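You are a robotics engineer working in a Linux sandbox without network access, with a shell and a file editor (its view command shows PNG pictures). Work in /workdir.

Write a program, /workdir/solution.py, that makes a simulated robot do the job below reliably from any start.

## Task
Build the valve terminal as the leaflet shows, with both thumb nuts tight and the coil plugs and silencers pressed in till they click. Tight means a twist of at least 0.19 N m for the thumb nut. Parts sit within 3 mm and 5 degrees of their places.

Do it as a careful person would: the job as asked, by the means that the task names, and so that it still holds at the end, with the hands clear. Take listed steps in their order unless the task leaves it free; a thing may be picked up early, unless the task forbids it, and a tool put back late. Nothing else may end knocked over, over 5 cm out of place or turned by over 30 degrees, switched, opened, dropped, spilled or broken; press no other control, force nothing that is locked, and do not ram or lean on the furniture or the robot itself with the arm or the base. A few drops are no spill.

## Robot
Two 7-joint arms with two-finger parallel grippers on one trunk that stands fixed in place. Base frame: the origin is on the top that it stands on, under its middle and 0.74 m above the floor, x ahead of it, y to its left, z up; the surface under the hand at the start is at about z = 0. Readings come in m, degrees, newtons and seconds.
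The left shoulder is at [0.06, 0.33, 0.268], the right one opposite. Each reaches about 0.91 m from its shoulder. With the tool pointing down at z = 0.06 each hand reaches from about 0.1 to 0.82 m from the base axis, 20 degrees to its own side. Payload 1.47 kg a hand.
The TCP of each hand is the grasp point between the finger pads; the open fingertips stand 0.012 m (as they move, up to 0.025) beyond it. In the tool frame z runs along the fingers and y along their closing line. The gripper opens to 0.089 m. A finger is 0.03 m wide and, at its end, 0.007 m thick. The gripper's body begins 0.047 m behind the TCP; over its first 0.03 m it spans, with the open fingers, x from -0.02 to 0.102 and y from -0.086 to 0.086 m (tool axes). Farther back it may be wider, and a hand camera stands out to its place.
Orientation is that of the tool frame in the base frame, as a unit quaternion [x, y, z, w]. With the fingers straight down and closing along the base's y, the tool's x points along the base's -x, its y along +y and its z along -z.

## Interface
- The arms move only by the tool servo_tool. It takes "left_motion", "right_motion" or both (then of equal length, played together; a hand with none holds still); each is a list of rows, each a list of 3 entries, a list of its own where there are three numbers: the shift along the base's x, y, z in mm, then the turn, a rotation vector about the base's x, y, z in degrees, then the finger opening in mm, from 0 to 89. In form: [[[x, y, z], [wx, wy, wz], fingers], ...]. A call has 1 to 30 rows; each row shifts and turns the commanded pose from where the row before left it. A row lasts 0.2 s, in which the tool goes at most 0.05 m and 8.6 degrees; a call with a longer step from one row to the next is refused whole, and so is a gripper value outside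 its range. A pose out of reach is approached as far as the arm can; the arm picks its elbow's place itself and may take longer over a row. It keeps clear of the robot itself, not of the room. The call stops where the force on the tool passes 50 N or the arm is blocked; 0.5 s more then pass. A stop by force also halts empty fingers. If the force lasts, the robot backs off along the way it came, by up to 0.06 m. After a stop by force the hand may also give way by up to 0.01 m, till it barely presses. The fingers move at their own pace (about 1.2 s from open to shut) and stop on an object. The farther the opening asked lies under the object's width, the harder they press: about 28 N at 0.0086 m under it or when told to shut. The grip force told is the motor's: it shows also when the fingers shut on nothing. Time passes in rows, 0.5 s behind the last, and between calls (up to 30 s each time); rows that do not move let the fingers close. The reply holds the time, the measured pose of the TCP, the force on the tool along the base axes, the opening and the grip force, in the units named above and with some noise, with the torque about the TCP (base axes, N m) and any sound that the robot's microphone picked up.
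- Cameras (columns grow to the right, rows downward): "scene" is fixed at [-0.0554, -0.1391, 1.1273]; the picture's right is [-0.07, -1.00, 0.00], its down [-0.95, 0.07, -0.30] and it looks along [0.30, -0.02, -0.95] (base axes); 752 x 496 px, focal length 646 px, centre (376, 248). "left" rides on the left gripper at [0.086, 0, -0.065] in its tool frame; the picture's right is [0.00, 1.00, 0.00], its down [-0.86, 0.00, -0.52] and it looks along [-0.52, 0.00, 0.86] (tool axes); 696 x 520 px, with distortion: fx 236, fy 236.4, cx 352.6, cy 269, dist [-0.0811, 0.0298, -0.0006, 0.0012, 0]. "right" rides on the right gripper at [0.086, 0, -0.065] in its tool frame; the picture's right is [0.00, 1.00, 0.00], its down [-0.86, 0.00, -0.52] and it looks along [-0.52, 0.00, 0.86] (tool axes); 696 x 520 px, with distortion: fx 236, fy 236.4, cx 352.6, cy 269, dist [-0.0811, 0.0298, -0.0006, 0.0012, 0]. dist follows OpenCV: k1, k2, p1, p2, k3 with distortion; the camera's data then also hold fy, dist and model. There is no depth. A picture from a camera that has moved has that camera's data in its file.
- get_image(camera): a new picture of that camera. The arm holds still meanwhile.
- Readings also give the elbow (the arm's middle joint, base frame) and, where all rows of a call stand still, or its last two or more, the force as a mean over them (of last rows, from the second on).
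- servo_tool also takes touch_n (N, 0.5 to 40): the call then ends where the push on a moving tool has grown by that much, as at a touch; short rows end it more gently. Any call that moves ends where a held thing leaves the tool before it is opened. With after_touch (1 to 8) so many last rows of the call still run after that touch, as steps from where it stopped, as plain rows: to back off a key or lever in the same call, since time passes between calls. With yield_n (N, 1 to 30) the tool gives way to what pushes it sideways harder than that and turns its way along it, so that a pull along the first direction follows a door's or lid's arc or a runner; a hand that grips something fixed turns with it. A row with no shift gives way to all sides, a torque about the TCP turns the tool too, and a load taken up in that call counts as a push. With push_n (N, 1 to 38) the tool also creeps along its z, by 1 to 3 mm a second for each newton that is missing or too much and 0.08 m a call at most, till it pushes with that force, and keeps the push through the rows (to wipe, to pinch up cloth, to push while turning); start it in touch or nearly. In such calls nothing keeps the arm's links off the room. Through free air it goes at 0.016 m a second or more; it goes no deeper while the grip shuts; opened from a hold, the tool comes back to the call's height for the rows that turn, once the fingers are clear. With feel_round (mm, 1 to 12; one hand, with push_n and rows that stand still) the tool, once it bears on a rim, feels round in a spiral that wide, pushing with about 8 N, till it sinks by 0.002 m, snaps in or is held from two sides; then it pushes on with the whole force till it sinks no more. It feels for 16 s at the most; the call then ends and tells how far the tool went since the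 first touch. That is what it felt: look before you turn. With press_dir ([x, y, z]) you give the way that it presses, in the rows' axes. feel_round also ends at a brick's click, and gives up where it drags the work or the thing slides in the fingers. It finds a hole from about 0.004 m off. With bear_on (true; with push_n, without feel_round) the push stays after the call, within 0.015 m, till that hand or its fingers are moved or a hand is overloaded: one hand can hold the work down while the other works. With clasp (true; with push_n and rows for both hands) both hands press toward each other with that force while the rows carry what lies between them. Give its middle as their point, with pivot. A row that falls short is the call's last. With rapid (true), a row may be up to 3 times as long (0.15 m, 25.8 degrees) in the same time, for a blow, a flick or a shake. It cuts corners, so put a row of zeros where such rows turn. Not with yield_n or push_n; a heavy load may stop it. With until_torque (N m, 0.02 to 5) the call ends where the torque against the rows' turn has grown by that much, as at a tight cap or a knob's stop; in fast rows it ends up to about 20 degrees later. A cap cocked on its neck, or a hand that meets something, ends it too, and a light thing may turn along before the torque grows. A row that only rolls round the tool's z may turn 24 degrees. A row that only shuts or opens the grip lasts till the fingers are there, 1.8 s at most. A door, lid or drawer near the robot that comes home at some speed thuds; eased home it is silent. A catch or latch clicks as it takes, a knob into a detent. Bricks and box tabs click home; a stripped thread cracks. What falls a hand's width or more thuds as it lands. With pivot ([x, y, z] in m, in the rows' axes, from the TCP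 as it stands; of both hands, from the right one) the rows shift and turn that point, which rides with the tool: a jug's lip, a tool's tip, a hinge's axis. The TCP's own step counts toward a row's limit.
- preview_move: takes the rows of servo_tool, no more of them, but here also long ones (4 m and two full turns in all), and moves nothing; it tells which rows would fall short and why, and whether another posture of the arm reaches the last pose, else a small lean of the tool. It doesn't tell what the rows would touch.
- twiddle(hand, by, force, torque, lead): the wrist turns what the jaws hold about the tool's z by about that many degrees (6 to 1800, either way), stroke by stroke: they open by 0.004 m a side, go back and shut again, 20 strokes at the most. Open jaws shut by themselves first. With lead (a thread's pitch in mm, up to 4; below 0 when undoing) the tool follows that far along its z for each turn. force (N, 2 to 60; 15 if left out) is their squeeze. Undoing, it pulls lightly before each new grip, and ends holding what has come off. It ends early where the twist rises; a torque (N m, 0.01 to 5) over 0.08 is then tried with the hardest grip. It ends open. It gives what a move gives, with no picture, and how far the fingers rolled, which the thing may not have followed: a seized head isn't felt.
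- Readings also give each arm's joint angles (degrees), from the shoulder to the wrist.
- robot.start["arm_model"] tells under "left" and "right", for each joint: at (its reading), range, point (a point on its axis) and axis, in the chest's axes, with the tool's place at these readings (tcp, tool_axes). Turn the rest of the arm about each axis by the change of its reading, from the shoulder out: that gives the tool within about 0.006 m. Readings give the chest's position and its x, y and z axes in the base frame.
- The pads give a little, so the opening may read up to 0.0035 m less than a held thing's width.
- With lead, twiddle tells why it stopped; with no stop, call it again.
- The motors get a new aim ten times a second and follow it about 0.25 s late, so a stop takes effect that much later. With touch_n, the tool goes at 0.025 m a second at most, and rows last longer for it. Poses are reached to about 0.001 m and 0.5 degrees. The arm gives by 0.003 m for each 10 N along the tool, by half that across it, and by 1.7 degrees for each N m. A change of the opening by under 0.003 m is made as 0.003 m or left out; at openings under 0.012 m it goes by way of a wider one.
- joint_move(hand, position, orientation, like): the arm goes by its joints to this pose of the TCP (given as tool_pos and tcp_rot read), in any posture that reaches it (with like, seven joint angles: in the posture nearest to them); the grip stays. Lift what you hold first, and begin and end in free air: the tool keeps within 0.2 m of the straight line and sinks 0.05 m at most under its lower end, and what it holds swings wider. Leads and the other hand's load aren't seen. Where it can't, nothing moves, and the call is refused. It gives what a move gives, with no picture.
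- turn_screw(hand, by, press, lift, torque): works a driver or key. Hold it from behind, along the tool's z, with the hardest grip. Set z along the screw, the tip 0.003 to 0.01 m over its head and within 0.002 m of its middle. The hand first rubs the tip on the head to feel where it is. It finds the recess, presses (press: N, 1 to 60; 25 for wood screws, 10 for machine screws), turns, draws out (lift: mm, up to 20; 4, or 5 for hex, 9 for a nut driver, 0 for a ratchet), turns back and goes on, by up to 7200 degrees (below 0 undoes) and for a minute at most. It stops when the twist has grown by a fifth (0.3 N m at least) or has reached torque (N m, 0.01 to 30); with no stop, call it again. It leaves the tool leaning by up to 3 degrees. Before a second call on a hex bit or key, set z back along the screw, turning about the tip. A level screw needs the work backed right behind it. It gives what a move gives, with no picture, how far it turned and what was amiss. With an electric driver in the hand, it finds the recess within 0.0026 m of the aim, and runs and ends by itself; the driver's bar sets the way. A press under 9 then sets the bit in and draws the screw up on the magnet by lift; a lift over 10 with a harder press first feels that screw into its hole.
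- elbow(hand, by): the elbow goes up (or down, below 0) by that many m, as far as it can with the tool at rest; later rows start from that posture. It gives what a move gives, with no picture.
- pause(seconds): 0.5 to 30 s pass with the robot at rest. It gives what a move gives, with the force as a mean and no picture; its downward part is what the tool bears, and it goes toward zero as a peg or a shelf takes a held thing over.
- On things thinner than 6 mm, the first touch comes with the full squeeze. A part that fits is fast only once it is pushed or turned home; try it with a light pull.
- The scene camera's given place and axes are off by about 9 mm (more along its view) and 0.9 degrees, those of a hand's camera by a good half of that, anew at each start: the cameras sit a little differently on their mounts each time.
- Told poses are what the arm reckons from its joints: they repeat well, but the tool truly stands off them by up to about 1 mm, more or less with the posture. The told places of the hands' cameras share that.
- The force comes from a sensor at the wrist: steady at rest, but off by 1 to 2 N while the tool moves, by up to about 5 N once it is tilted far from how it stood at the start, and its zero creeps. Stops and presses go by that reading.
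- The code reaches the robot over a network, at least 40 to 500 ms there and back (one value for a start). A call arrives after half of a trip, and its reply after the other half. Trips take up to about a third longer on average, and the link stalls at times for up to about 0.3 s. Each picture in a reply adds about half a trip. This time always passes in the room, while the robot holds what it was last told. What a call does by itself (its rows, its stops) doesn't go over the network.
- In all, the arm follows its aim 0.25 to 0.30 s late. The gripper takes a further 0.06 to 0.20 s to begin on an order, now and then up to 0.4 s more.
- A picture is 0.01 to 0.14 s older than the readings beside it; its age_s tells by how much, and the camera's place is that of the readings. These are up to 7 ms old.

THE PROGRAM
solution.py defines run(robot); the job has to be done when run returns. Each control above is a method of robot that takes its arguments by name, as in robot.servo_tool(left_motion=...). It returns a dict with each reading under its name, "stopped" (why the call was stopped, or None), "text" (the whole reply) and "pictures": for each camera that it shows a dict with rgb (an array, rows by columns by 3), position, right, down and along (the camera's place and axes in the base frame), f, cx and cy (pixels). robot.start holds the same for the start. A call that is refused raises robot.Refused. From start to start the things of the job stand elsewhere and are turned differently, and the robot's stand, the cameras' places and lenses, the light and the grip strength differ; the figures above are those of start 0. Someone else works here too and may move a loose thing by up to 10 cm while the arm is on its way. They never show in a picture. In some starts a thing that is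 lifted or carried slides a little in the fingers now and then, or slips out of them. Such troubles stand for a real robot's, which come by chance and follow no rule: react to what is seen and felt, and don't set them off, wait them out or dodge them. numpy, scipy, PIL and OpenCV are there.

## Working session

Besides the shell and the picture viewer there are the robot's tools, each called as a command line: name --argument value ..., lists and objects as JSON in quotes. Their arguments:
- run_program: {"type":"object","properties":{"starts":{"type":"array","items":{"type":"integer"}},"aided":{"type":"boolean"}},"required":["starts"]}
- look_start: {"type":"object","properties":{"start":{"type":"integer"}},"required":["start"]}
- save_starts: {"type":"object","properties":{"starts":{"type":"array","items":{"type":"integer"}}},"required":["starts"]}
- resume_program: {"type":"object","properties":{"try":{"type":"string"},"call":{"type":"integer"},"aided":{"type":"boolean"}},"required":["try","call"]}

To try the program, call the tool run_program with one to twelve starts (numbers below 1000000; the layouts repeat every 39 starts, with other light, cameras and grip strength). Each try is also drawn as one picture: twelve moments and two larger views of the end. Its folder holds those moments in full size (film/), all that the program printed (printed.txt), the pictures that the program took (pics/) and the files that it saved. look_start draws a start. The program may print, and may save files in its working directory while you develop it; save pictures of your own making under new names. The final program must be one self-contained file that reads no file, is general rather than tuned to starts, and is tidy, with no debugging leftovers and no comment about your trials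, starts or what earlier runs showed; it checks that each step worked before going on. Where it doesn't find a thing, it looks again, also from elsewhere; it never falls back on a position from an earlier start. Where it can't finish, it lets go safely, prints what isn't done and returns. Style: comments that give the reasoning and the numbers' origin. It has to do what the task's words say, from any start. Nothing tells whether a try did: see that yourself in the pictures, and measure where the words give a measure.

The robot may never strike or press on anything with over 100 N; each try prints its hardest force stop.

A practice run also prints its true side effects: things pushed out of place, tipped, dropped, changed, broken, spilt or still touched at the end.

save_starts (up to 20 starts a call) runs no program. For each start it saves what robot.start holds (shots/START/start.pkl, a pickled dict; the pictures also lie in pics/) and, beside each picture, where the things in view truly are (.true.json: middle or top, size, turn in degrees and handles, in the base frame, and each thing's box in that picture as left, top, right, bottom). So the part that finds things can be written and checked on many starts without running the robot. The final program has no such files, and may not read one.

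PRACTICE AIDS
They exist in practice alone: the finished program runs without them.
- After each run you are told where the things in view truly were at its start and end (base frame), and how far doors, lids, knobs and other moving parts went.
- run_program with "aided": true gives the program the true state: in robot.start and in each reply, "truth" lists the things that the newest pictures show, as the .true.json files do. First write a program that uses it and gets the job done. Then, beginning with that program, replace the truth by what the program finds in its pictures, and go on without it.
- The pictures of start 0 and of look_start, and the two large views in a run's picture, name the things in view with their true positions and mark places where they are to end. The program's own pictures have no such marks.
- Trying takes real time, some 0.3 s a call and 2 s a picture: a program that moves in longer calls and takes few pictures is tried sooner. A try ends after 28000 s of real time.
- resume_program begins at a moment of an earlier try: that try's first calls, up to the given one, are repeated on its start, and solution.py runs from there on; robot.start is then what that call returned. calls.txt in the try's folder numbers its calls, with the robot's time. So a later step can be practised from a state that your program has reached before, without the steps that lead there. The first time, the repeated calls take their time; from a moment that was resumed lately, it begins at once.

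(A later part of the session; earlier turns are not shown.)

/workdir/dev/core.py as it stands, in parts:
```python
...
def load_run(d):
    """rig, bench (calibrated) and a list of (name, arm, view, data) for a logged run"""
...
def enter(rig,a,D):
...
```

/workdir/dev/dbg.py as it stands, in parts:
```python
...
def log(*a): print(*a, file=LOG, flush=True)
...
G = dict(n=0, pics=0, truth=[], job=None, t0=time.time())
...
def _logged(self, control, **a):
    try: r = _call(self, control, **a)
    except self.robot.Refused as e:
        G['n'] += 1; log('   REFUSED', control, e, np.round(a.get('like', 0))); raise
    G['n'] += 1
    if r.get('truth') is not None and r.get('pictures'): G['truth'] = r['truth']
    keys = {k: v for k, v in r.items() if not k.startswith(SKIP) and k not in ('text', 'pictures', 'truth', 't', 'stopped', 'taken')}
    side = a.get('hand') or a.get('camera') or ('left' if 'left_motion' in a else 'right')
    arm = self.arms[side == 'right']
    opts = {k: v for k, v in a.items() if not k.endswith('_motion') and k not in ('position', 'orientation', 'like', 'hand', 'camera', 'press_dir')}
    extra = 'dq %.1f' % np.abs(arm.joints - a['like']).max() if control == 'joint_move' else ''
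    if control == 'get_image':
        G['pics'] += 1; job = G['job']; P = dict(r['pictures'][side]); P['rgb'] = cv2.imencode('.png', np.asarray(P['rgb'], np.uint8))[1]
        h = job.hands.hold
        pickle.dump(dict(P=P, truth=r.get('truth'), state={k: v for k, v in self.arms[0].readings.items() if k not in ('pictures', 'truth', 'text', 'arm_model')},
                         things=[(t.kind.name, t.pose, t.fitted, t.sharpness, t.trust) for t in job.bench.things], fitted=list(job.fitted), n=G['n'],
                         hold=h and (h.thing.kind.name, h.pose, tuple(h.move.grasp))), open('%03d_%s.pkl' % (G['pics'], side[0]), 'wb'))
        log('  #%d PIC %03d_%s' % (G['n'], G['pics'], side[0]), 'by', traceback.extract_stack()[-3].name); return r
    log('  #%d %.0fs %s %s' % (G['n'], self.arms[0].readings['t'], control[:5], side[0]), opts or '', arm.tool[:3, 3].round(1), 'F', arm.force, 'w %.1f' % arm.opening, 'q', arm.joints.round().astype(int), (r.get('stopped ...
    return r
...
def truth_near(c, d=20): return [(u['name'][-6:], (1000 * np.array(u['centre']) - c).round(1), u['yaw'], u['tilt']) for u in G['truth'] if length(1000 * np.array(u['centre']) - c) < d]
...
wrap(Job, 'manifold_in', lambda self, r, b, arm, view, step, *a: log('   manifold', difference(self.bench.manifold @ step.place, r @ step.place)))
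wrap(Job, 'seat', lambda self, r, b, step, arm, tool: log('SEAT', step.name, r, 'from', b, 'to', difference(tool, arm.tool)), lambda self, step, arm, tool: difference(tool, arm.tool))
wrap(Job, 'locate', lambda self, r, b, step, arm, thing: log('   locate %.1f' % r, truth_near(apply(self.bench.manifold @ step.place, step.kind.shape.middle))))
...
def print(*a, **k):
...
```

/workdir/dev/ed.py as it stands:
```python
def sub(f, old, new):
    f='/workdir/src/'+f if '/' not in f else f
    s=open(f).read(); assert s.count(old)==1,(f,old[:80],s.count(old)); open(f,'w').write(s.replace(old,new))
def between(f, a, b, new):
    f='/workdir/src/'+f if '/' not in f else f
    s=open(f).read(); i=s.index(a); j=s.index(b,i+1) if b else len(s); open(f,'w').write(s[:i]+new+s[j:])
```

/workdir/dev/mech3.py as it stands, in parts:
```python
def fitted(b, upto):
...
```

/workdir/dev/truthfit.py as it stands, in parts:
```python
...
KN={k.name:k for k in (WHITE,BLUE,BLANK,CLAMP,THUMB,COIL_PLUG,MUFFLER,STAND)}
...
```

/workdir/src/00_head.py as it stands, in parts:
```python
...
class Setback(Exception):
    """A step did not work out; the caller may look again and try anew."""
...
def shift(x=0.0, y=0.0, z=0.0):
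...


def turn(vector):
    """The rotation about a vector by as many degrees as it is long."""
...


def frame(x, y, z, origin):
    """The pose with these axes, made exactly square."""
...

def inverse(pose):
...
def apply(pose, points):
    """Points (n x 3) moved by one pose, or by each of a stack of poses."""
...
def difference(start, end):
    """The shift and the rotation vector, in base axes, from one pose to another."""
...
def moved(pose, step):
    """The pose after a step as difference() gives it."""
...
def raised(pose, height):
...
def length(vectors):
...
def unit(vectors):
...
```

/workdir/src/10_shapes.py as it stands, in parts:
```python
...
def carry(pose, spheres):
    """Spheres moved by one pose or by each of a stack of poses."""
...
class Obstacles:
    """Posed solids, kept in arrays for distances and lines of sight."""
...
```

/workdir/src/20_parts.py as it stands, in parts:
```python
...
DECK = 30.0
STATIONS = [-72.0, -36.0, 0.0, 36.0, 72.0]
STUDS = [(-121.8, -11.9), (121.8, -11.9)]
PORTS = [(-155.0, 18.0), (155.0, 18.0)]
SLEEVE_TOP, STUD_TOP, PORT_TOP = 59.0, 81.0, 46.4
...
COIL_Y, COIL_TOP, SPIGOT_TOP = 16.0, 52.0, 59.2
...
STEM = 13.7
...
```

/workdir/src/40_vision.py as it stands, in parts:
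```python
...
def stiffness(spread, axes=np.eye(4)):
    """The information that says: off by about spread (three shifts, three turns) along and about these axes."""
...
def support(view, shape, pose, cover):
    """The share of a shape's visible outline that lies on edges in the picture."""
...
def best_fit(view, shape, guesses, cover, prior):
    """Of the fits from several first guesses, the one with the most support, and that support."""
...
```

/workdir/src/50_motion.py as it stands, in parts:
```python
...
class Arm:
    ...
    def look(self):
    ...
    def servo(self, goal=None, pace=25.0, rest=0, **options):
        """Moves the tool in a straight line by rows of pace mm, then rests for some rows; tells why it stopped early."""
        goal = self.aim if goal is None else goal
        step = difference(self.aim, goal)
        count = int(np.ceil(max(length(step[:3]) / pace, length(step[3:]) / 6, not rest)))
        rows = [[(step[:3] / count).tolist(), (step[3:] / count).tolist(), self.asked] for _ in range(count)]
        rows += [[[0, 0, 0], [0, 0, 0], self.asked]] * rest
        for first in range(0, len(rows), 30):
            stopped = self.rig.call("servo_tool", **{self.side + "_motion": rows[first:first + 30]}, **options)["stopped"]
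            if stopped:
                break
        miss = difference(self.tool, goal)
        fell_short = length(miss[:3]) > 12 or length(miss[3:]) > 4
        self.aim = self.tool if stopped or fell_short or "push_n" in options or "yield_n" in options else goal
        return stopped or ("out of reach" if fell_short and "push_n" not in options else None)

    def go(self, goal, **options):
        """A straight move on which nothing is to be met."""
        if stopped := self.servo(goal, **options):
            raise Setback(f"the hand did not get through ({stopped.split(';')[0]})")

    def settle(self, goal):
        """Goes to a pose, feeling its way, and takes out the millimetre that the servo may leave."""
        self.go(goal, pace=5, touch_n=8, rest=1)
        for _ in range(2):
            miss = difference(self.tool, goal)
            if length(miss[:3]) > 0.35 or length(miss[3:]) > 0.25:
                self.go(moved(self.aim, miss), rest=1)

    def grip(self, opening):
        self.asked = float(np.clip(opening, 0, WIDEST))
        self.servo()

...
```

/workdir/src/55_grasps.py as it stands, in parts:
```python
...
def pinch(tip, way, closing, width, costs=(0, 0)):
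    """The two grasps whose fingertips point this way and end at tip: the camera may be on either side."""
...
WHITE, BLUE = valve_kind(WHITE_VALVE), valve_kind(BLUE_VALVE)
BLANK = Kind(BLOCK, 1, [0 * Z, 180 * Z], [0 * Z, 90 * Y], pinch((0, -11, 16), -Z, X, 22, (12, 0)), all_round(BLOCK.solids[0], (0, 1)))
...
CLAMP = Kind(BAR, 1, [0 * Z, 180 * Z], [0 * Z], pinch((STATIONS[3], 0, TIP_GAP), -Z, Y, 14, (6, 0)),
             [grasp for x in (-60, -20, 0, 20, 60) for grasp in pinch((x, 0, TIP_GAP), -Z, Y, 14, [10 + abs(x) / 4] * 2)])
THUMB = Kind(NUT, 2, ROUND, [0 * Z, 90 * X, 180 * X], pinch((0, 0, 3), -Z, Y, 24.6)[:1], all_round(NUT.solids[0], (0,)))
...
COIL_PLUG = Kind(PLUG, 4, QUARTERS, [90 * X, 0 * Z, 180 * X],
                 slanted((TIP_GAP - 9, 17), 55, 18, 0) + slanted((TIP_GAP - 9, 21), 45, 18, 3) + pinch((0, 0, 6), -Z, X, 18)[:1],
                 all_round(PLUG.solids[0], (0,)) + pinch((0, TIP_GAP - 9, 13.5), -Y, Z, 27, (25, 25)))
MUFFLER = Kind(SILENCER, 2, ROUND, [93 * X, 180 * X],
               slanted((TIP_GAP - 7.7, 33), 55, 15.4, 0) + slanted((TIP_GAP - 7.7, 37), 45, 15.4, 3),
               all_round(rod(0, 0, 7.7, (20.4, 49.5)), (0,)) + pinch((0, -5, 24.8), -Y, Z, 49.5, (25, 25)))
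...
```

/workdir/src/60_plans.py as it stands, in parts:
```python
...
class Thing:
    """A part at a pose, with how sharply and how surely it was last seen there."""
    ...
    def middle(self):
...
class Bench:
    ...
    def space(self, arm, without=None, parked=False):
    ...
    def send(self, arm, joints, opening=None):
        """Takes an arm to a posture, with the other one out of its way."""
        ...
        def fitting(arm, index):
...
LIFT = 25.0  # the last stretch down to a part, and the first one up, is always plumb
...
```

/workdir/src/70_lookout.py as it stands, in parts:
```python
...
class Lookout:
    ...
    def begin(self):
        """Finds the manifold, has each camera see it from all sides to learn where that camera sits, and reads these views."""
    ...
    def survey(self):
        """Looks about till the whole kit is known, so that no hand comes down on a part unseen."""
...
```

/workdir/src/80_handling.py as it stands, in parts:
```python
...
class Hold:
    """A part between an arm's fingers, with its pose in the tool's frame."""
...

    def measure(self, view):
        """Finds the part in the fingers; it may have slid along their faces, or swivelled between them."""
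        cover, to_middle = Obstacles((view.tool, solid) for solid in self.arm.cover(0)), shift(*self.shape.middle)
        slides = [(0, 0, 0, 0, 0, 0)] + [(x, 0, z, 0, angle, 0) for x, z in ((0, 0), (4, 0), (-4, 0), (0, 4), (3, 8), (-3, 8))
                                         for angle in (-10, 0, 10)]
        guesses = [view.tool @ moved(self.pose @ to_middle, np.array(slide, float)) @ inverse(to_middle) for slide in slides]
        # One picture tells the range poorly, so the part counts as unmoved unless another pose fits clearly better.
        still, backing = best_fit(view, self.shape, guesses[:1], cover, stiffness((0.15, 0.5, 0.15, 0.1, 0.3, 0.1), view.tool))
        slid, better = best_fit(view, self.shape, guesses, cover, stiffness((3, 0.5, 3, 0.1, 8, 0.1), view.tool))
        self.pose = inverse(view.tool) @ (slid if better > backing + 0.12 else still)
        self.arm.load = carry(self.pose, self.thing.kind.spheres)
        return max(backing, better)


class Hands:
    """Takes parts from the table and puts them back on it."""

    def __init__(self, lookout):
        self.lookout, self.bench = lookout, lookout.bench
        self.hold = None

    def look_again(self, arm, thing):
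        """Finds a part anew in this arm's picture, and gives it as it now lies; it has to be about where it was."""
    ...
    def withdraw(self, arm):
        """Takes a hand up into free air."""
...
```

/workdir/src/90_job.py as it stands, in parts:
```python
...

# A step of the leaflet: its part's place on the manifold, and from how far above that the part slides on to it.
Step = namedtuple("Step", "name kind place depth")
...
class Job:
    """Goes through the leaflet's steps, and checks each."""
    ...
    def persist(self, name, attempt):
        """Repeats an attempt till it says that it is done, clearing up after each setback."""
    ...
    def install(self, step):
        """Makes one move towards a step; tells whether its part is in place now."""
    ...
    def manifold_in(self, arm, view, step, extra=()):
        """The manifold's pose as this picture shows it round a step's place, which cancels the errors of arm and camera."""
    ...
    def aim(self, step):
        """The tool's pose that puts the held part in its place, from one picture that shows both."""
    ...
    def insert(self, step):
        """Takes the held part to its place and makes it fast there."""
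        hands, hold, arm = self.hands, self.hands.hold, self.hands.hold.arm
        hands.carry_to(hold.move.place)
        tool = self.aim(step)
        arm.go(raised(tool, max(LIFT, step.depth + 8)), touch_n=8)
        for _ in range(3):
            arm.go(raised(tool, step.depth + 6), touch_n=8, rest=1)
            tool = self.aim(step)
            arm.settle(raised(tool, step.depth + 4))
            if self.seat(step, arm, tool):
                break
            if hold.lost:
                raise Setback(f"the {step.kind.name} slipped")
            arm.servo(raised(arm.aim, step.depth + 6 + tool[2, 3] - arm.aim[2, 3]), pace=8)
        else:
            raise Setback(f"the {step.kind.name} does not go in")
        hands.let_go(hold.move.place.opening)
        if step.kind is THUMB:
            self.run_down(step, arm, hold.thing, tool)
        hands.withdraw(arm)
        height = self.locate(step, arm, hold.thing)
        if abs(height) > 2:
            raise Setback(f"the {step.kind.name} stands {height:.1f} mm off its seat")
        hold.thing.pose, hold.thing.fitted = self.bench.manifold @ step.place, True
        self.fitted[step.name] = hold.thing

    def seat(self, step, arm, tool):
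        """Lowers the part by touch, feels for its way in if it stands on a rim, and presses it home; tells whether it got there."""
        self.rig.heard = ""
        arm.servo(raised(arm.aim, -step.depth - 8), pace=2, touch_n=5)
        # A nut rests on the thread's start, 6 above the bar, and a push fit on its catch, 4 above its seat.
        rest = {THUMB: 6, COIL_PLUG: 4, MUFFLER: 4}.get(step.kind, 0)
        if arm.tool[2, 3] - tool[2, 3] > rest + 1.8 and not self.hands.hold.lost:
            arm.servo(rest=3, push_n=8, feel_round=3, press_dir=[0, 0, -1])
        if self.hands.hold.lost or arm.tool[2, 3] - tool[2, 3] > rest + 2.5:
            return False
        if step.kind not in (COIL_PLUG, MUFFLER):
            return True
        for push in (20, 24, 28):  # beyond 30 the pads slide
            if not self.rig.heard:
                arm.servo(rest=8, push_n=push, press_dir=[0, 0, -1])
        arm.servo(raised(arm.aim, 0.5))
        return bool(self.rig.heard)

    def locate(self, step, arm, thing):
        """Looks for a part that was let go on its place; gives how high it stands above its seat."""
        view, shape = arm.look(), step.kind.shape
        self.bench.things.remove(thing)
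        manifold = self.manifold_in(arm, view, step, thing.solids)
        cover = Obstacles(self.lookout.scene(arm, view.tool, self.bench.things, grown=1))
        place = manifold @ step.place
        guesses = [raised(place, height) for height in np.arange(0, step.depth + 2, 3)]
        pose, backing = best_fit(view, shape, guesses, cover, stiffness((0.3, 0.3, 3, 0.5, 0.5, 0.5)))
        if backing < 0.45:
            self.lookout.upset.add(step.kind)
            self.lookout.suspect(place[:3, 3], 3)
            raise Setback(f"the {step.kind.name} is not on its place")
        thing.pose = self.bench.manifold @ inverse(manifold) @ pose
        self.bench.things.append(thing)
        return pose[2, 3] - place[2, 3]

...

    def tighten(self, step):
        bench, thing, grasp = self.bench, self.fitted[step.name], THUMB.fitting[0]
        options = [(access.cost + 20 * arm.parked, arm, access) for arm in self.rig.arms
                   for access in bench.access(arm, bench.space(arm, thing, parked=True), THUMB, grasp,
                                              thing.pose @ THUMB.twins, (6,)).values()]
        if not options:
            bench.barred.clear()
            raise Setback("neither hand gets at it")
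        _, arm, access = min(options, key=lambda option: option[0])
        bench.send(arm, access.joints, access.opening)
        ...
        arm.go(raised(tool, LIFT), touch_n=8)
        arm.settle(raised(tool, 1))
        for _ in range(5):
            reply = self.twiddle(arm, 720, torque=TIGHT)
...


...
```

```bash
cd /workdir; python - <<'E'
import sys; sys.path.insert(0,'dev')
from ed import *
between('80_handling.py','    def measure(self, view):','class Hands:','''    def measure(self, view):
        """Finds the part in the fingers, where it may have slid downward and outward, and gives its edges' support."""
        cover, slide = Obstacles((view.tool, solid) for solid in self.arm.cover(0)), unit(view.tool[:3, 2] - Z)
        axes = frame(np.cross(view.tool[:3, 1], slide), view.tool[:3, 1], slide, 0 * Z)
        # The camera lies in the plane that a part can swivel in, so only the long bar shows a swivel.
        swivels = (0, -4, 4) if self.thing.kind is CLAMP else (0,)
        guesses = [shift(*(slid * slide)) @ view.tool @ turn(angle * Y) @ self.pose for slid in (0, 2, 4.5) for angle in swivels]
        fits = [best_fit(view, self.shape, some, cover, stiffness((0.05, 0.5, 0.5, 0.1, 0.05 + max(swivels), 0.1), axes))
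                for some in (guesses[:1], guesses)]
        pose, backing = fits[int(fits[1][1] > fits[0][1] + 0.1)]
        self.pose = inverse(view.tool) @ pose
        self.arm.load = carry(self.pose, self.thing.kind.spheres)
        return backing


''')
between('50_motion.py','        miss = difference(self.tool, goal)\n        fell_short','    def go(self','''        miss = difference(self.tool, goal)
        fell_short = length(miss[:3]) > 12 or length(miss[3:]) > 4
        if stopped and "touch_n" in options:  # the commanded pose stays on the rows' line
            self.aim = moved(goal, -step * np.clip(miss[:3] @ step[:3] / max(step[:3] @ step[:3], 1e-9), 0, 1))
        else:
            self.aim = self.tool if stopped or fell_short or "push_n" in options else goal
        return stopped or ("out of reach" if fell_short and "push_n" not in options else None)

    def press(self, force, **options):
        """Pushes straight down, then eases off till the commanded pose is the true one again."""
        for push, extra in ((force, options), (2, {})):
            self.servo(rest=8, push_n=push, press_dir=[0, 0, -1], **extra)

''')
between('50_motion.py','    def settle(self, goal):','    def grip(self','')
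between('90_job.py','# A step of the leaflet','PITCH =','''# A step of the leaflet: its part's place on the manifold, from how far above that the part slides on to it,
# and how far above it the part comes to rest: a nut on the thread's start, a push fit on its catch.
Step = namedtuple("Step", "name kind place depth rest")
BAR_FOOT, NUT_FOOT = DECK + 30, DECK + 40
STEPS = [Step(f"{kind.name} in station {number}", kind, shift(STATIONS[number - 1], 0, DECK), 6, 0)
         for number, kind in ((1, WHITE), (2, BLUE), (3, WHITE), (5, BLUE), (4, BLANK))]
STEPS += [Step("clamp bar", CLAMP, shift(0, STUDS[0][1], BAR_FOOT), STUD_TOP - BAR_FOOT + 1, 0)]
STEPS += [Step(f"{side} thumb nut", THUMB, shift(x, y, NUT_FOOT), STUD_TOP - NUT_FOOT, 6)
          for side, (x, y) in zip(("left", "right"), STUDS)]
STEPS += [Step(f"coil plug in station {number}", COIL_PLUG, shift(STATIONS[number - 1], COIL_Y, DECK + COIL_TOP), 7.5, 4)
          for number in (1, 2, 3, 5)]
STEPS += [Step(f"{side} silencer", MUFFLER, shift(x, y, PORT_TOP - STEM), STEM, 1.5) for side, (x, y) in zip(("left", "right"), PORTS)]

''')
sub('90_job.py','            arm.settle(raised(tool, step.depth + 4))\n','            arm.go(raised(tool, step.depth + 3), touch_n=8, rest=1)\n')
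sub('90_job.py','arm.go(raised(tool, step.depth + 6), touch_n=8, rest=1)','arm.go(raised(tool, step.depth + 8), touch_n=8, rest=1)')
sub('90_job.py','arm.servo(raised(arm.aim, step.depth + 6 + tool[2, 3] - arm.aim[2, 3]), pace=8)','arm.servo(raised(arm.aim, step.depth + 8 + tool[2, 3] - arm.aim[2, 3]), pace=8)')
sub('90_job.py','        arm.go(raised(tool, max(LIFT, step.depth + 8)), touch_n=8)\n','        arm.go(raised(tool, max(LIFT, step.depth + 12)), touch_n=8)\n')
between('90_job.py','    def seat(self','    def locate(self','''    def seat(self, step, arm, tool):
        """Lowers the part by touch and feels for its way in if it stands on a rim; tells whether it came to rest."""
        arm.servo(raised(arm.aim, -step.depth - 8), pace=2, touch_n=5)
        if arm.tool[2, 3] - tool[2, 3] > step.rest + 1.5 and not self.hands.hold.lost:
            arm.servo(rest=3, push_n=8, feel_round=3, press_dir=[0, 0, -1])
        # A valve that has swivelled by 4 degrees in the fingers stays 2 mm high till it is let go.
        return not self.hands.hold.lost and arm.tool[2, 3] - tool[2, 3] < step.rest + min(3.5, 0.55 * (step.depth - step.rest))

''')
between('90_job.py','    def tighten(self','        for _ in range(5):','''    def come_over(self, step, grasps, gap):
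        """Brings a hand plumb over a part on its place; gives the arm and the tool's pose for one of these grasps."""
        bench, thing = self.bench, self.fitted[step.name]
        options = [(access.cost + grasp.cost + 20 * arm.parked, arm, grasp, access) for arm in self.rig.arms for grasp in grasps
                   for access in bench.access(arm, bench.space(arm, thing, parked=True), step.kind, grasp,
                                              thing.pose[None], (gap,)).values()]
        if not options:
            bench.barred.clear()
            raise Setback("neither hand gets at it")
        _, arm, grasp, access = min(options, key=lambda option: option[0])
        bench.send(arm, access.joints, access.opening)
        tool = self.manifold_in(arm, arm.look(), step, thing.solids) @ step.place @ grasp.tool
        arm.go(raised(tool, LIFT), touch_n=8)
        return arm, tool

    def tighten(self, step):
        arm, tool = self.come_over(step, [THUMB.fitting[0]._replace(tool=twin @ THUMB.fitting[0].tool) for twin in THUMB.twins[::3]], 6)
        arm.go(raised(tool, 1), pace=5, touch_n=8, rest=1)
''')
sub('90_job.py','        if abs(height) > 2:','        if abs(height - step.rest * (step.kind is not THUMB)) > 2.5:')
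s=open('dev/dbg.py').read()
s=s.replace("'q', arm.joints.round().astype(int), (r.get('stopped') or '')[:110], keys or '', extra)","'T', arm.torque, 'q', arm.joints.round().astype(int), 'dR', difference(G.get('ref', arm.tool), arm.tool)[3:].round(1) if control != 'joint_move' and 'ref' in G else '', (r.get('stopped') or '')[:70], keys or '', extra)")
s=s.replace("and k not in ('text',","and not k.startswith('stopped') and k not in ('text',")
s=s.replace("lambda self, step, arm, tool: difference(tool, arm.tool))","lambda self, step, arm, tool: (G.update(ref=tool), difference(tool, arm.tool))[1])\nwrap(Job, 'come_over', lambda self, r, b, *a: G.update(ref=r[1]))\nwrap(Hands, 'withdraw', lambda *a: G.pop('ref', 0))")
open('dev/dbg.py','w').write(s)
E
cat > dev/x1.py <<'E'
def _xbuild(self):
    self.lookout.begin(); self.lookout.survey()
    S = {s.name: s for s in STEPS}
    def peek(arm, step, tag):
        arm.look(); log('PEEK', tag, truth_near(apply(self.bench.manifold @ step.place, step.kind.shape.middle), 12))
    def put(n): self.persist(n, lambda: self.install(S[n])); return S[n]
    def across():
        y = G['lasty'] @ self.bench.manifold[:3, :3]
        return pinch((0, 0, 6), -Z, X if abs(y[1]) > 0.7 else Y, 18)
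    def tips(step): return [g for c in (X, Y) for g in pinch((0, 0, 2 * step.kind.shape.middle[2]), -Z, c, 0)]
    def regrasp(step, push, **o):
        arm, tool = self.come_over(step, across(), 4)
        arm.go(raised(tool, 4 if push else 0), pace=5, touch_n=8, rest=1); arm.grip(0); arm.servo(rest=2); peek(arm, step, 'gripped')
        if push: arm.press(push, **o)
        arm.grip(26); self.hands.withdraw(arm); peek(arm, step, 'after regrasp')
    def poke(step, push, **o):
        arm, tool = self.come_over(step, tips(step), 0)
        arm.go(raised(tool, 9), pace=5, touch_n=8); arm.servo(raised(tool, -4), pace=2, touch_n=3)
        try: arm.press(push, **o)
        except self.rig.robot.Refused: arm.press(push)
        self.hands.withdraw(arm); peek(arm, step, 'after poke %s' % o)
    for n in ('white valve in station 1', 'blue valve in station 2', 'white valve in station 3'): put(n)
    s = put('coil plug in station 1'); regrasp(s, 22)
    G['tilt'] = 4; s = put('coil plug in station 2'); poke(s, 22); regrasp(s, 0)
    s = put('coil plug in station 3'); regrasp(s, 22, **{})
    G['tilt'] = 0; s = put('left silencer'); poke(s, 22, yield_n=2)
Job.build = _xbuild
_aim = Job.aim
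def _xaim(self, step):
    tool = _aim(self, step); G['lasty'] = tool[:3, 1]
    p = (self.bench.manifold @ step.place)[:3, 3]
    return shift(*p) @ turn(G.get('tilt', 0) * tool[:3, 1]) @ shift(*-p) @ tool
Job.aim = _xaim
E
python build.py dev/dbg.py dev/x1.py; export OMP_NUM_THREADS=1 OPENBLAS_NUM_THREADS=1; cat > dev/t27.py <<'E'
from truthfit import *
import types
for d in sorted(glob.glob('runs/'+sys.argv[1]+'*')):
    rig,b,pics=load_run(d); prev=None; print(d)
    for n,a,D in pics:
        if D['hold'] and prev is None:
            H=D['hold'][1]; k=KN[D['hold'][0]]
            v=enter(rig,a,D); h=Hold.__new__(Hold); h.thing=Thing(k,H); h.arm=a; h.shape=k.shape; h.pose=H
            s=h.measure(v); c0=apply(v.tool@H,k.shape.middle); c=apply(v.tool@h.pose,k.shape.middle)
            u=min(D['truth'],key=lambda u:length(1000*np.array(u['centre'])-c)); t=1000*np.array(u['centre'])
            print(' ',n,k.name[:9].ljust(9),'%.2f'%s,'true',(t-c0).round(1),'meas',(c-c0).round(1),'err',(t-c).round(1),'tilt %d exp %.0f'%(u['tilt'],np.degrees(np.arccos((v.tool@h.pose)[2,2]))))
        prev=D['hold']
E
python dev/t27.py 022
```

```text
runs/022_start2
  010_l white val 0.54 true [-0.6 -0.1 -0.1] meas [-0.  -0.6 -2.1] err [-0.6  0.5  2. ] tilt 1 exp 0
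  015_r blue valv 0.67 true [0.5 0.4 0. ] meas [0.  1.  0.7] err [ 0.5 -0.6 -0.7] tilt 0 exp 0
  020_l white val 0.62 true [ 0.3 -0.  -1.8] meas [ 0.  -0.7 -4.4] err [0.2 0.7 2.6] tilt 3 exp 0
  029_l white val 0.52 true [-0.4  0.5 -0.3] meas [ 0.  -0.7  0. ] err [-0.4  1.2 -0.3] tilt 0 exp 0
  038_l white val 0.62 true [-0.6  0.2  0.2] meas [ 0.  -0.8  0. ] err [-0.6  1.   0.1] tilt 0 exp 0
  047_l white val 0.66 true [ 0.  -0.2  0.3] meas [ 0.  -0.8 -0. ] err [-0.   0.7  0.3] tilt 0 exp 0
  056_l white val 0.58 true [-0.2  0.3 -0.4] meas [ 0.  -0.8  0.1] err [-0.2  1.1 -0.5] tilt 0 exp 0
  065_l white val 0.42 true [-1.2  0.2  0. ] meas [ 0.  -0.5  0. ] err [-1.2  0.7  0. ] tilt 0 exp 0
  077_l white val 0.60 true [-0.1  0.3 -0.5] meas [ 0.6 -0.6 -0.1] err [-0.7  1.  -0.4] tilt 91 exp 90
  081_l white val 0.43 true [0.8 0.5 0.3] meas [-0.   0.1  0.4] err [ 0.8  0.4 -0.1] tilt 90 exp 90
  085_r white val 0.59 true [-0.5 -0.3 -0.2] meas [ 0.  -0.   0.3] err [-0.5 -0.3 -0.5] tilt 90 exp 90
  089_r white val 0.55 true [-0.9 -0.1  0. ] meas [-0.   0.3  0. ] err [-0.9 -0.4 -0. ] tilt 90 exp 90
  093_r white val 0.53 true [-0.7 -0.1 -0.5] meas [-0.   0.1  0.3] err [-0.7 -0.2 -0.7] tilt 90 exp 90
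runs/022_start3
  010_r white val 0.69 true [ 1.7 -0.4 -0.7] meas [0.  0.1 1.2] err [ 1.7 -0.5 -1.9] tilt 0 exp 0
  019_r white val 0.96 true [ 1.2 -0.6  0.3] meas [ 0.  -0.2  1.2] err [ 1.1 -0.3 -0.9] tilt 0 exp 0
  024_l blue valv 0.69 true [-0.4  0.3 -1.2] meas [-0.  -0.5 -0.2] err [-0.4  0.8 -1. ] tilt 0 exp 0
  029_r white val 0.74 true [-1.2 -0.6 -1.3] meas [-0.2 -0.1 -0.3] err [-1.  -0.6 -1.1] tilt 0 exp 0
  033_r white val 0.67 true [-2.7 -0.5 -0.6] meas [-0.  -0.1  0.7] err [-2.7 -0.5 -1.2] tilt 0 exp 0
  038_l blue valv 0.65 true [0.4 1.1 0.4] meas [-0.  -0.5  0.1] err [0.4 1.6 0.3] tilt 0 exp 0
  043_l blanking  0.75 true [-0.4 -0.3 -0.5] meas [ 0.3  0.1 -0.4] err [-0.7 -0.4 -0.2] tilt 0 exp 0
  047_l blanking  0.81 true [0.6 0.5 0.1] meas [-0.  -0.5 -0.4] err [0.6 1.1 0.5] tilt 1 exp 0
runs/022_start6
  011_l white val 0.82 true [ 0.7 -0.2 -0.7] meas [-0.   0.1 -0.1] err [ 0.7 -0.3 -0.6] tilt 0 exp 0
  016_r blue valv 0.70 true [-1.5  0.1  0.3] meas [-0.1  0.  -0.5] err [-1.4  0.1  0.8] tilt 0 exp 0
  020_l blue valv 0.66 true [ 0.4  0.7 -0.6] meas [ 0.   0.1 -1.7] err [0.4 0.6 1. ] tilt 0 exp 0
  025_l white val 0.78 true [ 0.5 -0.4 -1.4] meas [-0.   0.2 -0.9] err [ 0.5 -0.6 -0.5] tilt 2 exp 0
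  030_r blue valv 0.64 true [-0.9  0.5 -0.2] meas [-0.1  0.1 -0.2] err [-0.8  0.4 -0.1] tilt 0 exp 0
  034_l blue valv 0.50 true [1.2 0.1 0.7] meas [ 0.   0.2 -0.3] err [ 1.2 -0.1  0.9] tilt 0 exp 0
  039_r blanking  0.76 true [-0.4  0.3 -1.8] meas [ 0.   0.2 -3.9] err [-0.4  0.1  2.1] tilt 4 exp 0
  044_r clamp bar 0.94 true [-0.8  0.2  0.8] meas [-0.3 -0.   0.3] err [-0.5  0.2  0.5] tilt 0 exp 0
  053_r thumb nut 0.91 true [-0.5  0.7  0.3] meas [0.3 0.  0.3] err [-0.8  0.7  0. ] tilt 1 exp 0
  061_l thumb nut 0.79 true [-0.5 -0.5 -0.9] meas [ 0.1 -0.4 -0.4] err [-0.6 -0.  -0.6] tilt 1 exp 0
  065_l thumb nut 0.86 true [ 0.6 -0.   0.5] meas [-0.1 -0.  -0.1] err [ 0.7 -0.   0.5] tilt 1 exp 0
  075_r coil plug 0.65 true [-1.4 -0.2 -2. ] meas [-0.3 -0.  -0.8] err [-1.1 -0.2 -1.2] tilt 2 exp 0
  080_r coil plug 0.72 true [-0.7 -0.2 -0.1] meas [-0.4 -0.1 -1.1] err [-0.4 -0.1  1.1] tilt 0 exp 0
  085_r coil plug 0.98 true [-0.6  0.3  0.4] meas [-0.3  0.1  0.7] err [-0.3  0.2 -0.2] tilt 0 exp 0
  093_r coil plug 1.00 true [-0.3 -0.4  0.2] meas [-0.1  0.1  0.3] err [-0.2 -0.5 -0.1] tilt 1 exp 0
  098_r coil plug 0.86 true [-0.8 -1.1  0.2] meas [-0.3 -0.  -0. ] err [-0.6 -1.1  0.3] tilt 90 exp 90
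  102_r coil plug 0.91 true [-0.2 -0.4  0.6] meas [-0.2  0.3  0.4] err [-0.  -0.7  0.2] tilt 0 exp 0
  111_r coil plug 1.00 true [-0.3 -1.5  0.2] meas [-0.  -0.   0.8] err [-0.3 -1.5 -0.6] tilt 90 exp 90
  115_r coil plug 0.79 true [-0.1 -0.1 -1.5] meas [ 0.2  0.2 -0.6] err [-0.3 -0.4 -0.9] tilt 4 exp 0
  121_l silencer  0.64 true [ 0.4 -1.8 -0.3] meas [-0.2  0.  -0.3] err [ 0.6 -1.8  0. ] tilt 93 exp 93
  125_r silencer  0.65 true [-0.8 -0.2  0.6] meas [ 0.1 -0.4  0.4] err [-0.9  0.2  0.1] tilt 1 exp 0
  134_r silencer  0.42 true [-0.4 -0.2 -0.5] meas [ 0.  -0.1 -0.1] err [-0.4 -0.2 -0.4] tilt 93 exp 93
  138_r silencer  0.75 true [-1.4  0.1 -1.7] meas [-0.5 -0.3 -1.3] err [-1.   0.4 -0.5] tilt 1 exp 0
  144_r silencer  0.59 true [-1.  -0.6  0.2] meas [-0.2 -0.   0.4] err [-0.8 -0.6 -0.2] tilt 93 exp 93
  148_l silencer  0.54 true [ 0.8 -0.6 -0.6] meas [-0.1 -0.  -0.2] err [ 0.9 -0.6 -0.4] tilt 1 exp 0
```

run_program --starts '[1,4,5,7,8,9]' --aided true

```text
start 1: the program ran to its end; ended at 671 s after 409 calls; force stops 0; side effects: none; picture: runs/023_start1/film.png
truly, at the start (base frame, m): solenoid valve middle [0.395, 0.2, 0.03], turned -103.0 degrees; solenoid valve middle [0.178, 0.279, 0.03], turned 70.0 degrees; solenoid valve middle [0.256, 0.416, 0.03], turned 37.0 degrees; solenoid valve middle [0.273, 0.329, 0.03], turned -62.0 degrees; blanking block middle [0.308, 0.513, 0.015], turned 49.0 degrees; clamp bar middle [0.207, -0.031, 0.005], turned 81.0 degrees; thumb nut middle [0.238, -0.292, 0.009], turned 82.0 degrees; thumb nut middle [0.111, 0.13, 0.009], turned 84.0 degrees; silencer middle [0.377, 0.078, 0.008], turned 55.0 degrees; silencer middle [0.374, -0.308, 0.008], turned -142.0 degrees; coil plug middle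 [0.444, -0.185, 0.009], turned -97.0 degrees; coil plug middle [0.497, -0.207, 0.009], turned 65.0 degrees; coil plug middle [0.289, -0.236, 0.009], turned 48.0 degrees; coil plug middle [0.131, -0.168, 0.009], turned -73.0 degrees; leaflet middle [0.561, 0.102, 0.133], turned -84.0 degrees; silencer holder middle [0.395, -0.22, 0.009], turned -90.0 degrees
truly, at the end (base frame, m): solenoid valve middle [0.3, 0.142, 0.06], turned -89.0 degrees; solenoid valve middle [0.3, 0.106, 0.06], turned -90.0 degrees; solenoid valve middle [0.3, 0.07, 0.06], turned -90.0 degrees; solenoid valve middle [0.273, 0.329, 0.03], turned -62.0 degrees; blanking block middle [0.308, 0.513, 0.015], turned 49.0 degrees; clamp bar middle [0.207, -0.031, 0.005], turned 81.0 degrees; thumb nut middle [0.238, -0.292, 0.009], turned 82.0 degrees; thumb nut middle [0.111, 0.13, 0.009], turned 84.0 degrees; silencer middle [0.318, 0.225, 0.057], turned 50.0 degrees; silencer middle [0.374, -0.308, 0.008], turned -142.0 degrees; coil plug middle [0.316, 0.106, 0.095], turned 0.0 degrees; coil plug middle [0.497, -0.207, 0.009], turned 65.0 degrees; coil plug middle [0.316, 0.142, 0.096], turned -90.0 degrees; coil plug middle [0.316, 0.07, 0.096], turned -180.0 degrees; leaflet middle [0.561, 0.102, 0.133], turned -84.0 degrees
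blue valve in station 2: the blue valve lies otherwise than it seemed
blue valve in station 2: no free way for the arm
blue valve in station 2: the hand did not get through (out of reach)
real 862 cpu 98 sim 671 calls 409 pics 74 fitted 7

start 4: the program ran to its end; ended at 571 s after 344 calls; force stops 0; side effects: none; picture: runs/023_start4/film.png
truly, at the start (base frame, m): solenoid valve middle [0.152, 0.044, 0.03], turned 78.0 degrees; solenoid valve middle [0.208, 0.286, 0.03], turned 137.0 degrees; solenoid valve middle [0.176, 0.403, 0.03], turned -28.0 degrees; solenoid valve middle [0.442, 0.237, 0.03], turned 178.0 degrees; blanking block middle [0.31, 0.333, 0.015], turned 121.0 degrees; clamp bar middle [0.21, 0.05, 0.005], turned -89.0 degrees; thumb nut middle [0.236, -0.12, 0.009], turned -18.0 degrees; thumb nut middle [0.127, -0.141, 0.009], turned -137.0 degrees; silencer middle [0.184, -0.177, 0.008], turned -173.0 degrees; silencer middle [0.239, -0.001, 0.008], turned -90.0 degrees; coil plug middle [0.17, -0.246, 0.009], turned -120.0 degrees; coil plug middle [0.282, -0.298, 0.009], turned 13.0 degrees; coil plug middle [0.332, -0.431, 0.009], turned 82.0 degrees; coil plug middle [0.525, -0.357, 0.009], turned 175.0 degrees; leaflet middle [0.541, -0.067, 0.133], turned -90.0 degrees; silencer holder middle [0.395, -0.22, 0.009], turned -90.0 degrees
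truly, at the end (base frame, m): solenoid valve middle [0.3, 0.142, 0.06], turned -90.0 degrees; solenoid valve middle [0.208, 0.286, 0.03], turned 137.0 degrees; solenoid valve middle [0.3, 0.07, 0.06], turned -89.0 degrees; solenoid valve middle [0.3, 0.106, 0.06], turned -89.0 degrees; blanking block middle [0.31, 0.333, 0.015], turned 121.0 degrees; clamp bar middle [0.21, 0.05, 0.005], turned -89.0 degrees; thumb nut middle [0.236, -0.12, 0.009], turned -18.0 degrees; thumb nut middle [0.127, -0.141, 0.009], turned -137.0 degrees; silencer middle [0.318, 0.225, 0.057], turned 79.0 degrees; silencer middle [0.239, -0.001, 0.008], turned -90.0 degrees; coil plug middle [0.17, -0.246, 0.009], turned -120.0 degrees; coil plug middle [0.316, 0.106, 0.095], turned -90.0 degrees; coil plug middle [0.316, 0.142, 0.095], turned -90.0 degrees; coil plug middle [0.316, 0.07, 0.096], turned -180.0 degrees; leaflet middle [0.541, -0.067, 0.133], turned -90.0 degrees
real 736 cpu 76 sim 571 calls 344 pics 61 fitted 7

start 5: the program ran to its end; ended at 597 s after 338 calls; force stops 0; side effects: none; picture: runs/023_start5/film.png
truly, at the start (base frame, m): solenoid valve middle [0.171, -0.101, 0.03], turned 130.0 degrees; solenoid valve middle [0.249, 0.074, 0.03], turned -6.0 degrees; solenoid valve middle [0.066, -0.088, 0.03], turned -15.0 degrees; solenoid valve middle [0.32, 0.007, 0.03], turned -11.0 degrees; blanking block middle [0.088, 0.129, 0.015], turned -178.0 degrees; clamp bar middle [0.362, -0.178, 0.005], turned 93.0 degrees; thumb nut middle [0.346, -0.671, 0.009], turned -161.0 degrees; silencer middle [0.568, -0.495, 0.008], turned -11.0 degrees; silencer middle [0.393, -0.383, 0.008], turned -47.0 degrees; coil plug middle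 [0.07, -0.587, 0.009], turned 122.0 degrees; coil plug middle [0.319, -0.473, 0.009], turned -17.0 degrees; coil plug middle [0.197, -0.724, 0.009], turned -176.0 degrees; coil plug middle [0.189, -0.381, 0.009], turned -8.0 degrees; leaflet middle [0.576, -0.223, 0.133], turned -83.0 degrees
truly, at the end (base frame, m): solenoid valve middle [0.3, -0.158, 0.06], turned -91.0 degrees; solenoid valve middle [0.249, 0.074, 0.03], turned -6.0 degrees; solenoid valve middle [0.3, -0.23, 0.06], turned -90.0 degrees; solenoid valve middle [0.3, -0.194, 0.06], turned -90.0 degrees; blanking block middle [0.088, 0.129, 0.015], turned -178.0 degrees; clamp bar middle [0.362, -0.178, 0.005], turned 93.0 degrees; thumb nut middle [0.346, -0.671, 0.009], turned -161.0 degrees; thumb nut middle [0.097, -0.252, 0.009], turned 39.0 degrees; silencer middle [0.568, -0.495, 0.008], turned -11.0 degrees; silencer middle [0.318, -0.075, 0.057], turned 157.0 degrees; coil plug middle [0.07, -0.587, 0.009], turned 122.0 degrees; coil plug middle [0.316, -0.194, 0.095], turned 0.0 degrees; coil plug middle [0.316, -0.158, 0.096], turned 90.0 degrees; coil plug middle [0.316, -0.23, 0.096], turned 0.0 degrees; leaflet middle [0.576, -0.223, 0.133], turned -83.0 degrees
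real 722 cpu 73 sim 596 calls 338 pics 62 fitted 7

start 7: the program ran to its end; ended at 656 s after 353 calls; force stops 0; side effects: none; picture: runs/023_start7/film.png
truly, at the start (base frame, m): solenoid valve middle [0.312, 0.357, 0.03], turned -15.0 degrees; solenoid valve middle [0.281, 0.568, 0.03], turned 60.0 degrees; solenoid valve middle [0.228, 0.295, 0.03], turned -38.0 degrees; blanking block middle [0.458, 0.553, 0.015], turned -172.0 degrees; clamp bar middle [0.153, 0.192, 0.005], turned 94.0 degrees; thumb nut middle [0.376, 0.011, 0.009], turned 155.0 degrees; thumb nut middle [0.208, -0.083, 0.009], turned -10.0 degrees; silencer middle [0.212, -0.164, 0.008], turned -69.0 degrees; silencer middle [0.497, -0.356, 0.008], turned -95.0 degrees; coil plug middle [0.154, -0.221, 0.009], turned 88.0 degrees; coil plug middle [0.082, 0.101, 0.009], turned 87.0 degrees; coil plug middle [0.208, 0.048, 0.009], turned -171.0 degrees; coil plug middle [0.225, -0.035, 0.009], turned 140.0 degrees; silencer holder middle [0.395, -0.17, 0.009], turned -90.0 degrees; leaflet middle [0.572, 0.081, 0.133], turned -90.0 degrees
truly, at the end (base frame, m): solenoid valve middle [0.3, 0.12, 0.06], turned -90.0 degrees; solenoid valve middle [0.115, 0.428, 0.03], turned 67.0 degrees; solenoid valve middle [0.3, 0.192, 0.06], turned -90.0 degrees; solenoid valve middle [0.3, 0.156, 0.06], turned -90.0 degrees; blanking block middle [0.458, 0.553, 0.015], turned -172.0 degrees; clamp bar middle [0.153, 0.192, 0.005], turned 94.0 degrees; thumb nut middle [0.376, 0.011, 0.009], turned 155.0 degrees; thumb nut middle [0.208, -0.083, 0.009], turned -10.0 degrees; silencer middle [0.318, 0.275, 0.057], turned -12.0 degrees; silencer middle [0.497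, -0.356, 0.008], turned -95.0 degrees; coil plug middle [0.316, 0.156, 0.095], turned 0.0 degrees; coil plug middle [0.082, 0.101, 0.009], turned 87.0 degrees; coil plug middle [0.316, 0.121, 0.095], turned -180.0 degrees; coil plug middle [0.316, 0.192, 0.096], turned 0.0 degrees; leaflet middle [0.572, 0.081, 0.133], turned -90.0 degrees
coil plug in station 3: the hand did not get through (out of reach)
coil plug in station 3: the coil plug lies otherwise than it seemed
real 819 cpu 88 sim 655 calls 353 pics 67 fitted 7

start 8: the program ran to its end; ended at 633 s after 325 calls; force stops 0; side effects: none; picture: runs/023_start8/film.png
truly, at the start (base frame, m): solenoid valve middle [0.382, 0.032, 0.03], turned -117.0 degrees; solenoid valve middle [0.123, -0.025, 0.03], turned 8.0 degrees; solenoid valve middle [0.2, 0.173, 0.03], turned 128.0 degrees; solenoid valve middle [0.404, 0.146, 0.03], turned -102.0 degrees; blanking block middle [0.298, 0.312, 0.015], turned 126.0 degrees; clamp bar middle [0.105, -0.18, 0.005], turned -152.0 degrees; thumb nut middle [0.202, -0.373, 0.009], turned 110.0 degrees; thumb nut middle [0.258, -0.378, 0.009], turned 33.0 degrees; silencer middle [0.396, -0.082, 0.008], turned 26.0 degrees; silencer middle [0.405, -0.25, 0.008], turned 114.0 degrees; coil plug middle [0.489, -0.467, 0.009], turned -168.0 degrees; coil plug middle [0.428, -0.553, 0.009], turned 86.0 degrees; coil plug middle [0.395, -0.155, 0.009], turned -89.0 degrees; coil plug middle [0.351, -0.577, 0.009], turned -94.0 degrees; leaflet middle [0.552, -0.137, 0.133], turned -87.0 degrees; silencer holder middle [0.395, -0.42, 0.009], turned -90.0 degrees
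truly, at the end (base frame, m): solenoid valve middle [0.3, -0.058, 0.06], turned -90.0 degrees; solenoid valve middle [0.123, -0.025, 0.03], turned 8.0 degrees; solenoid valve middle [0.3, -0.13, 0.06], turned -89.0 degrees; solenoid valve middle [0.3, -0.094, 0.06], turned -90.0 degrees; blanking block middle [0.298, 0.312, 0.015], turned 126.0 degrees; clamp bar middle [0.105, -0.18, 0.005], turned -152.0 degrees; silencer middle [0.396, -0.082, 0.008], turned 26.0 degrees; silencer middle [0.318, 0.025, 0.057], turned 161.0 degrees; coil plug middle [0.316, -0.13, 0.095], turned 0.0 degrees; coil plug middle [0.316, -0.057, 0.095], turned 0.0 degrees; coil plug middle [0.316, -0.094, 0.096], turned 0.0 degrees; coil plug middle [0.351, -0.577, 0.009], turned -94.0 degrees; leaflet middle [0.552, -0.137, 0.133], turned -87.0 degrees
real 758 cpu 74 sim 632 calls 325 pics 62 fitted 7

start 9: the program ran to its end; ended at 547 s after 320 calls; force stops 0; side effects: none; picture: runs/023_start9/film.png
truly, at the start (base frame, m): solenoid valve middle [0.417, 0.255, 0.03], turned 9.0 degrees; solenoid valve middle [0.438, 0.415, 0.03], turned 177.0 degrees; solenoid valve middle [0.341, 0.504, 0.03], turned 29.0 degrees; solenoid valve middle [0.259, 0.336, 0.03], turned 140.0 degrees; blanking block middle [0.334, 0.315, 0.015], turned 101.0 degrees; clamp bar middle [0.216, 0.133, 0.005], turned -103.0 degrees; thumb nut middle [0.391, 0.042, 0.009], turned 81.0 degrees; thumb nut middle [0.46, -0.227, 0.009], turned 115.0 degrees; silencer middle [0.215, -0.145, 0.008], turned -26.0 degrees; silencer middle [0.271, -0.413, 0.008], turned -111.0 degrees; coil plug middle [0.334, -0.16, 0.009], turned -77.0 degrees; coil plug middle [0.308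, -0.214, 0.009], turned -17.0 degrees; coil plug middle [0.455, -0.32, 0.009], turned 164.0 degrees; coil plug middle [0.056, -0.165, 0.009], turned -161.0 degrees; leaflet middle [0.566, 0.098, 0.133], turned -93.0 degrees; silencer holder middle [0.395, -0.22, 0.009], turned -90.0 degrees
truly, at the end (base frame, m): solenoid valve middle [0.3, 0.142, 0.06], turned -90.0 degrees; solenoid valve middle [0.3, 0.106, 0.06], turned -90.0 degrees; solenoid valve middle [0.3, 0.07, 0.06], turned -90.0 degrees; solenoid valve middle [0.259, 0.336, 0.03], turned 140.0 degrees; blanking block middle [0.334, 0.315, 0.015], turned 101.0 degrees; clamp bar middle [0.216, 0.133, 0.005], turned -103.0 degrees; thumb nut middle [0.391, 0.042, 0.009], turned 81.0 degrees; thumb nut middle [0.46, -0.227, 0.009], turned 115.0 degrees; silencer middle [0.318, 0.225, 0.057], turned 62.0 degrees; silencer middle [0.271, -0.413, 0.008], turned -111.0 degrees; coil plug middle [0.316, 0.07, 0.096], turned 180.0 degrees; coil plug middle [0.316, 0.106, 0.095], turned 0.0 degrees; coil plug middle [0.316, 0.142, 0.096], turned -90.0 degrees; coil plug middle [0.056, -0.165, 0.009], turned -161.0 degrees; leaflet middle [0.566, 0.098, 0.133], turned -93.0 degrees
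real 677 cpu 70 sim 547 calls 320 pics 61 fitted 7
```

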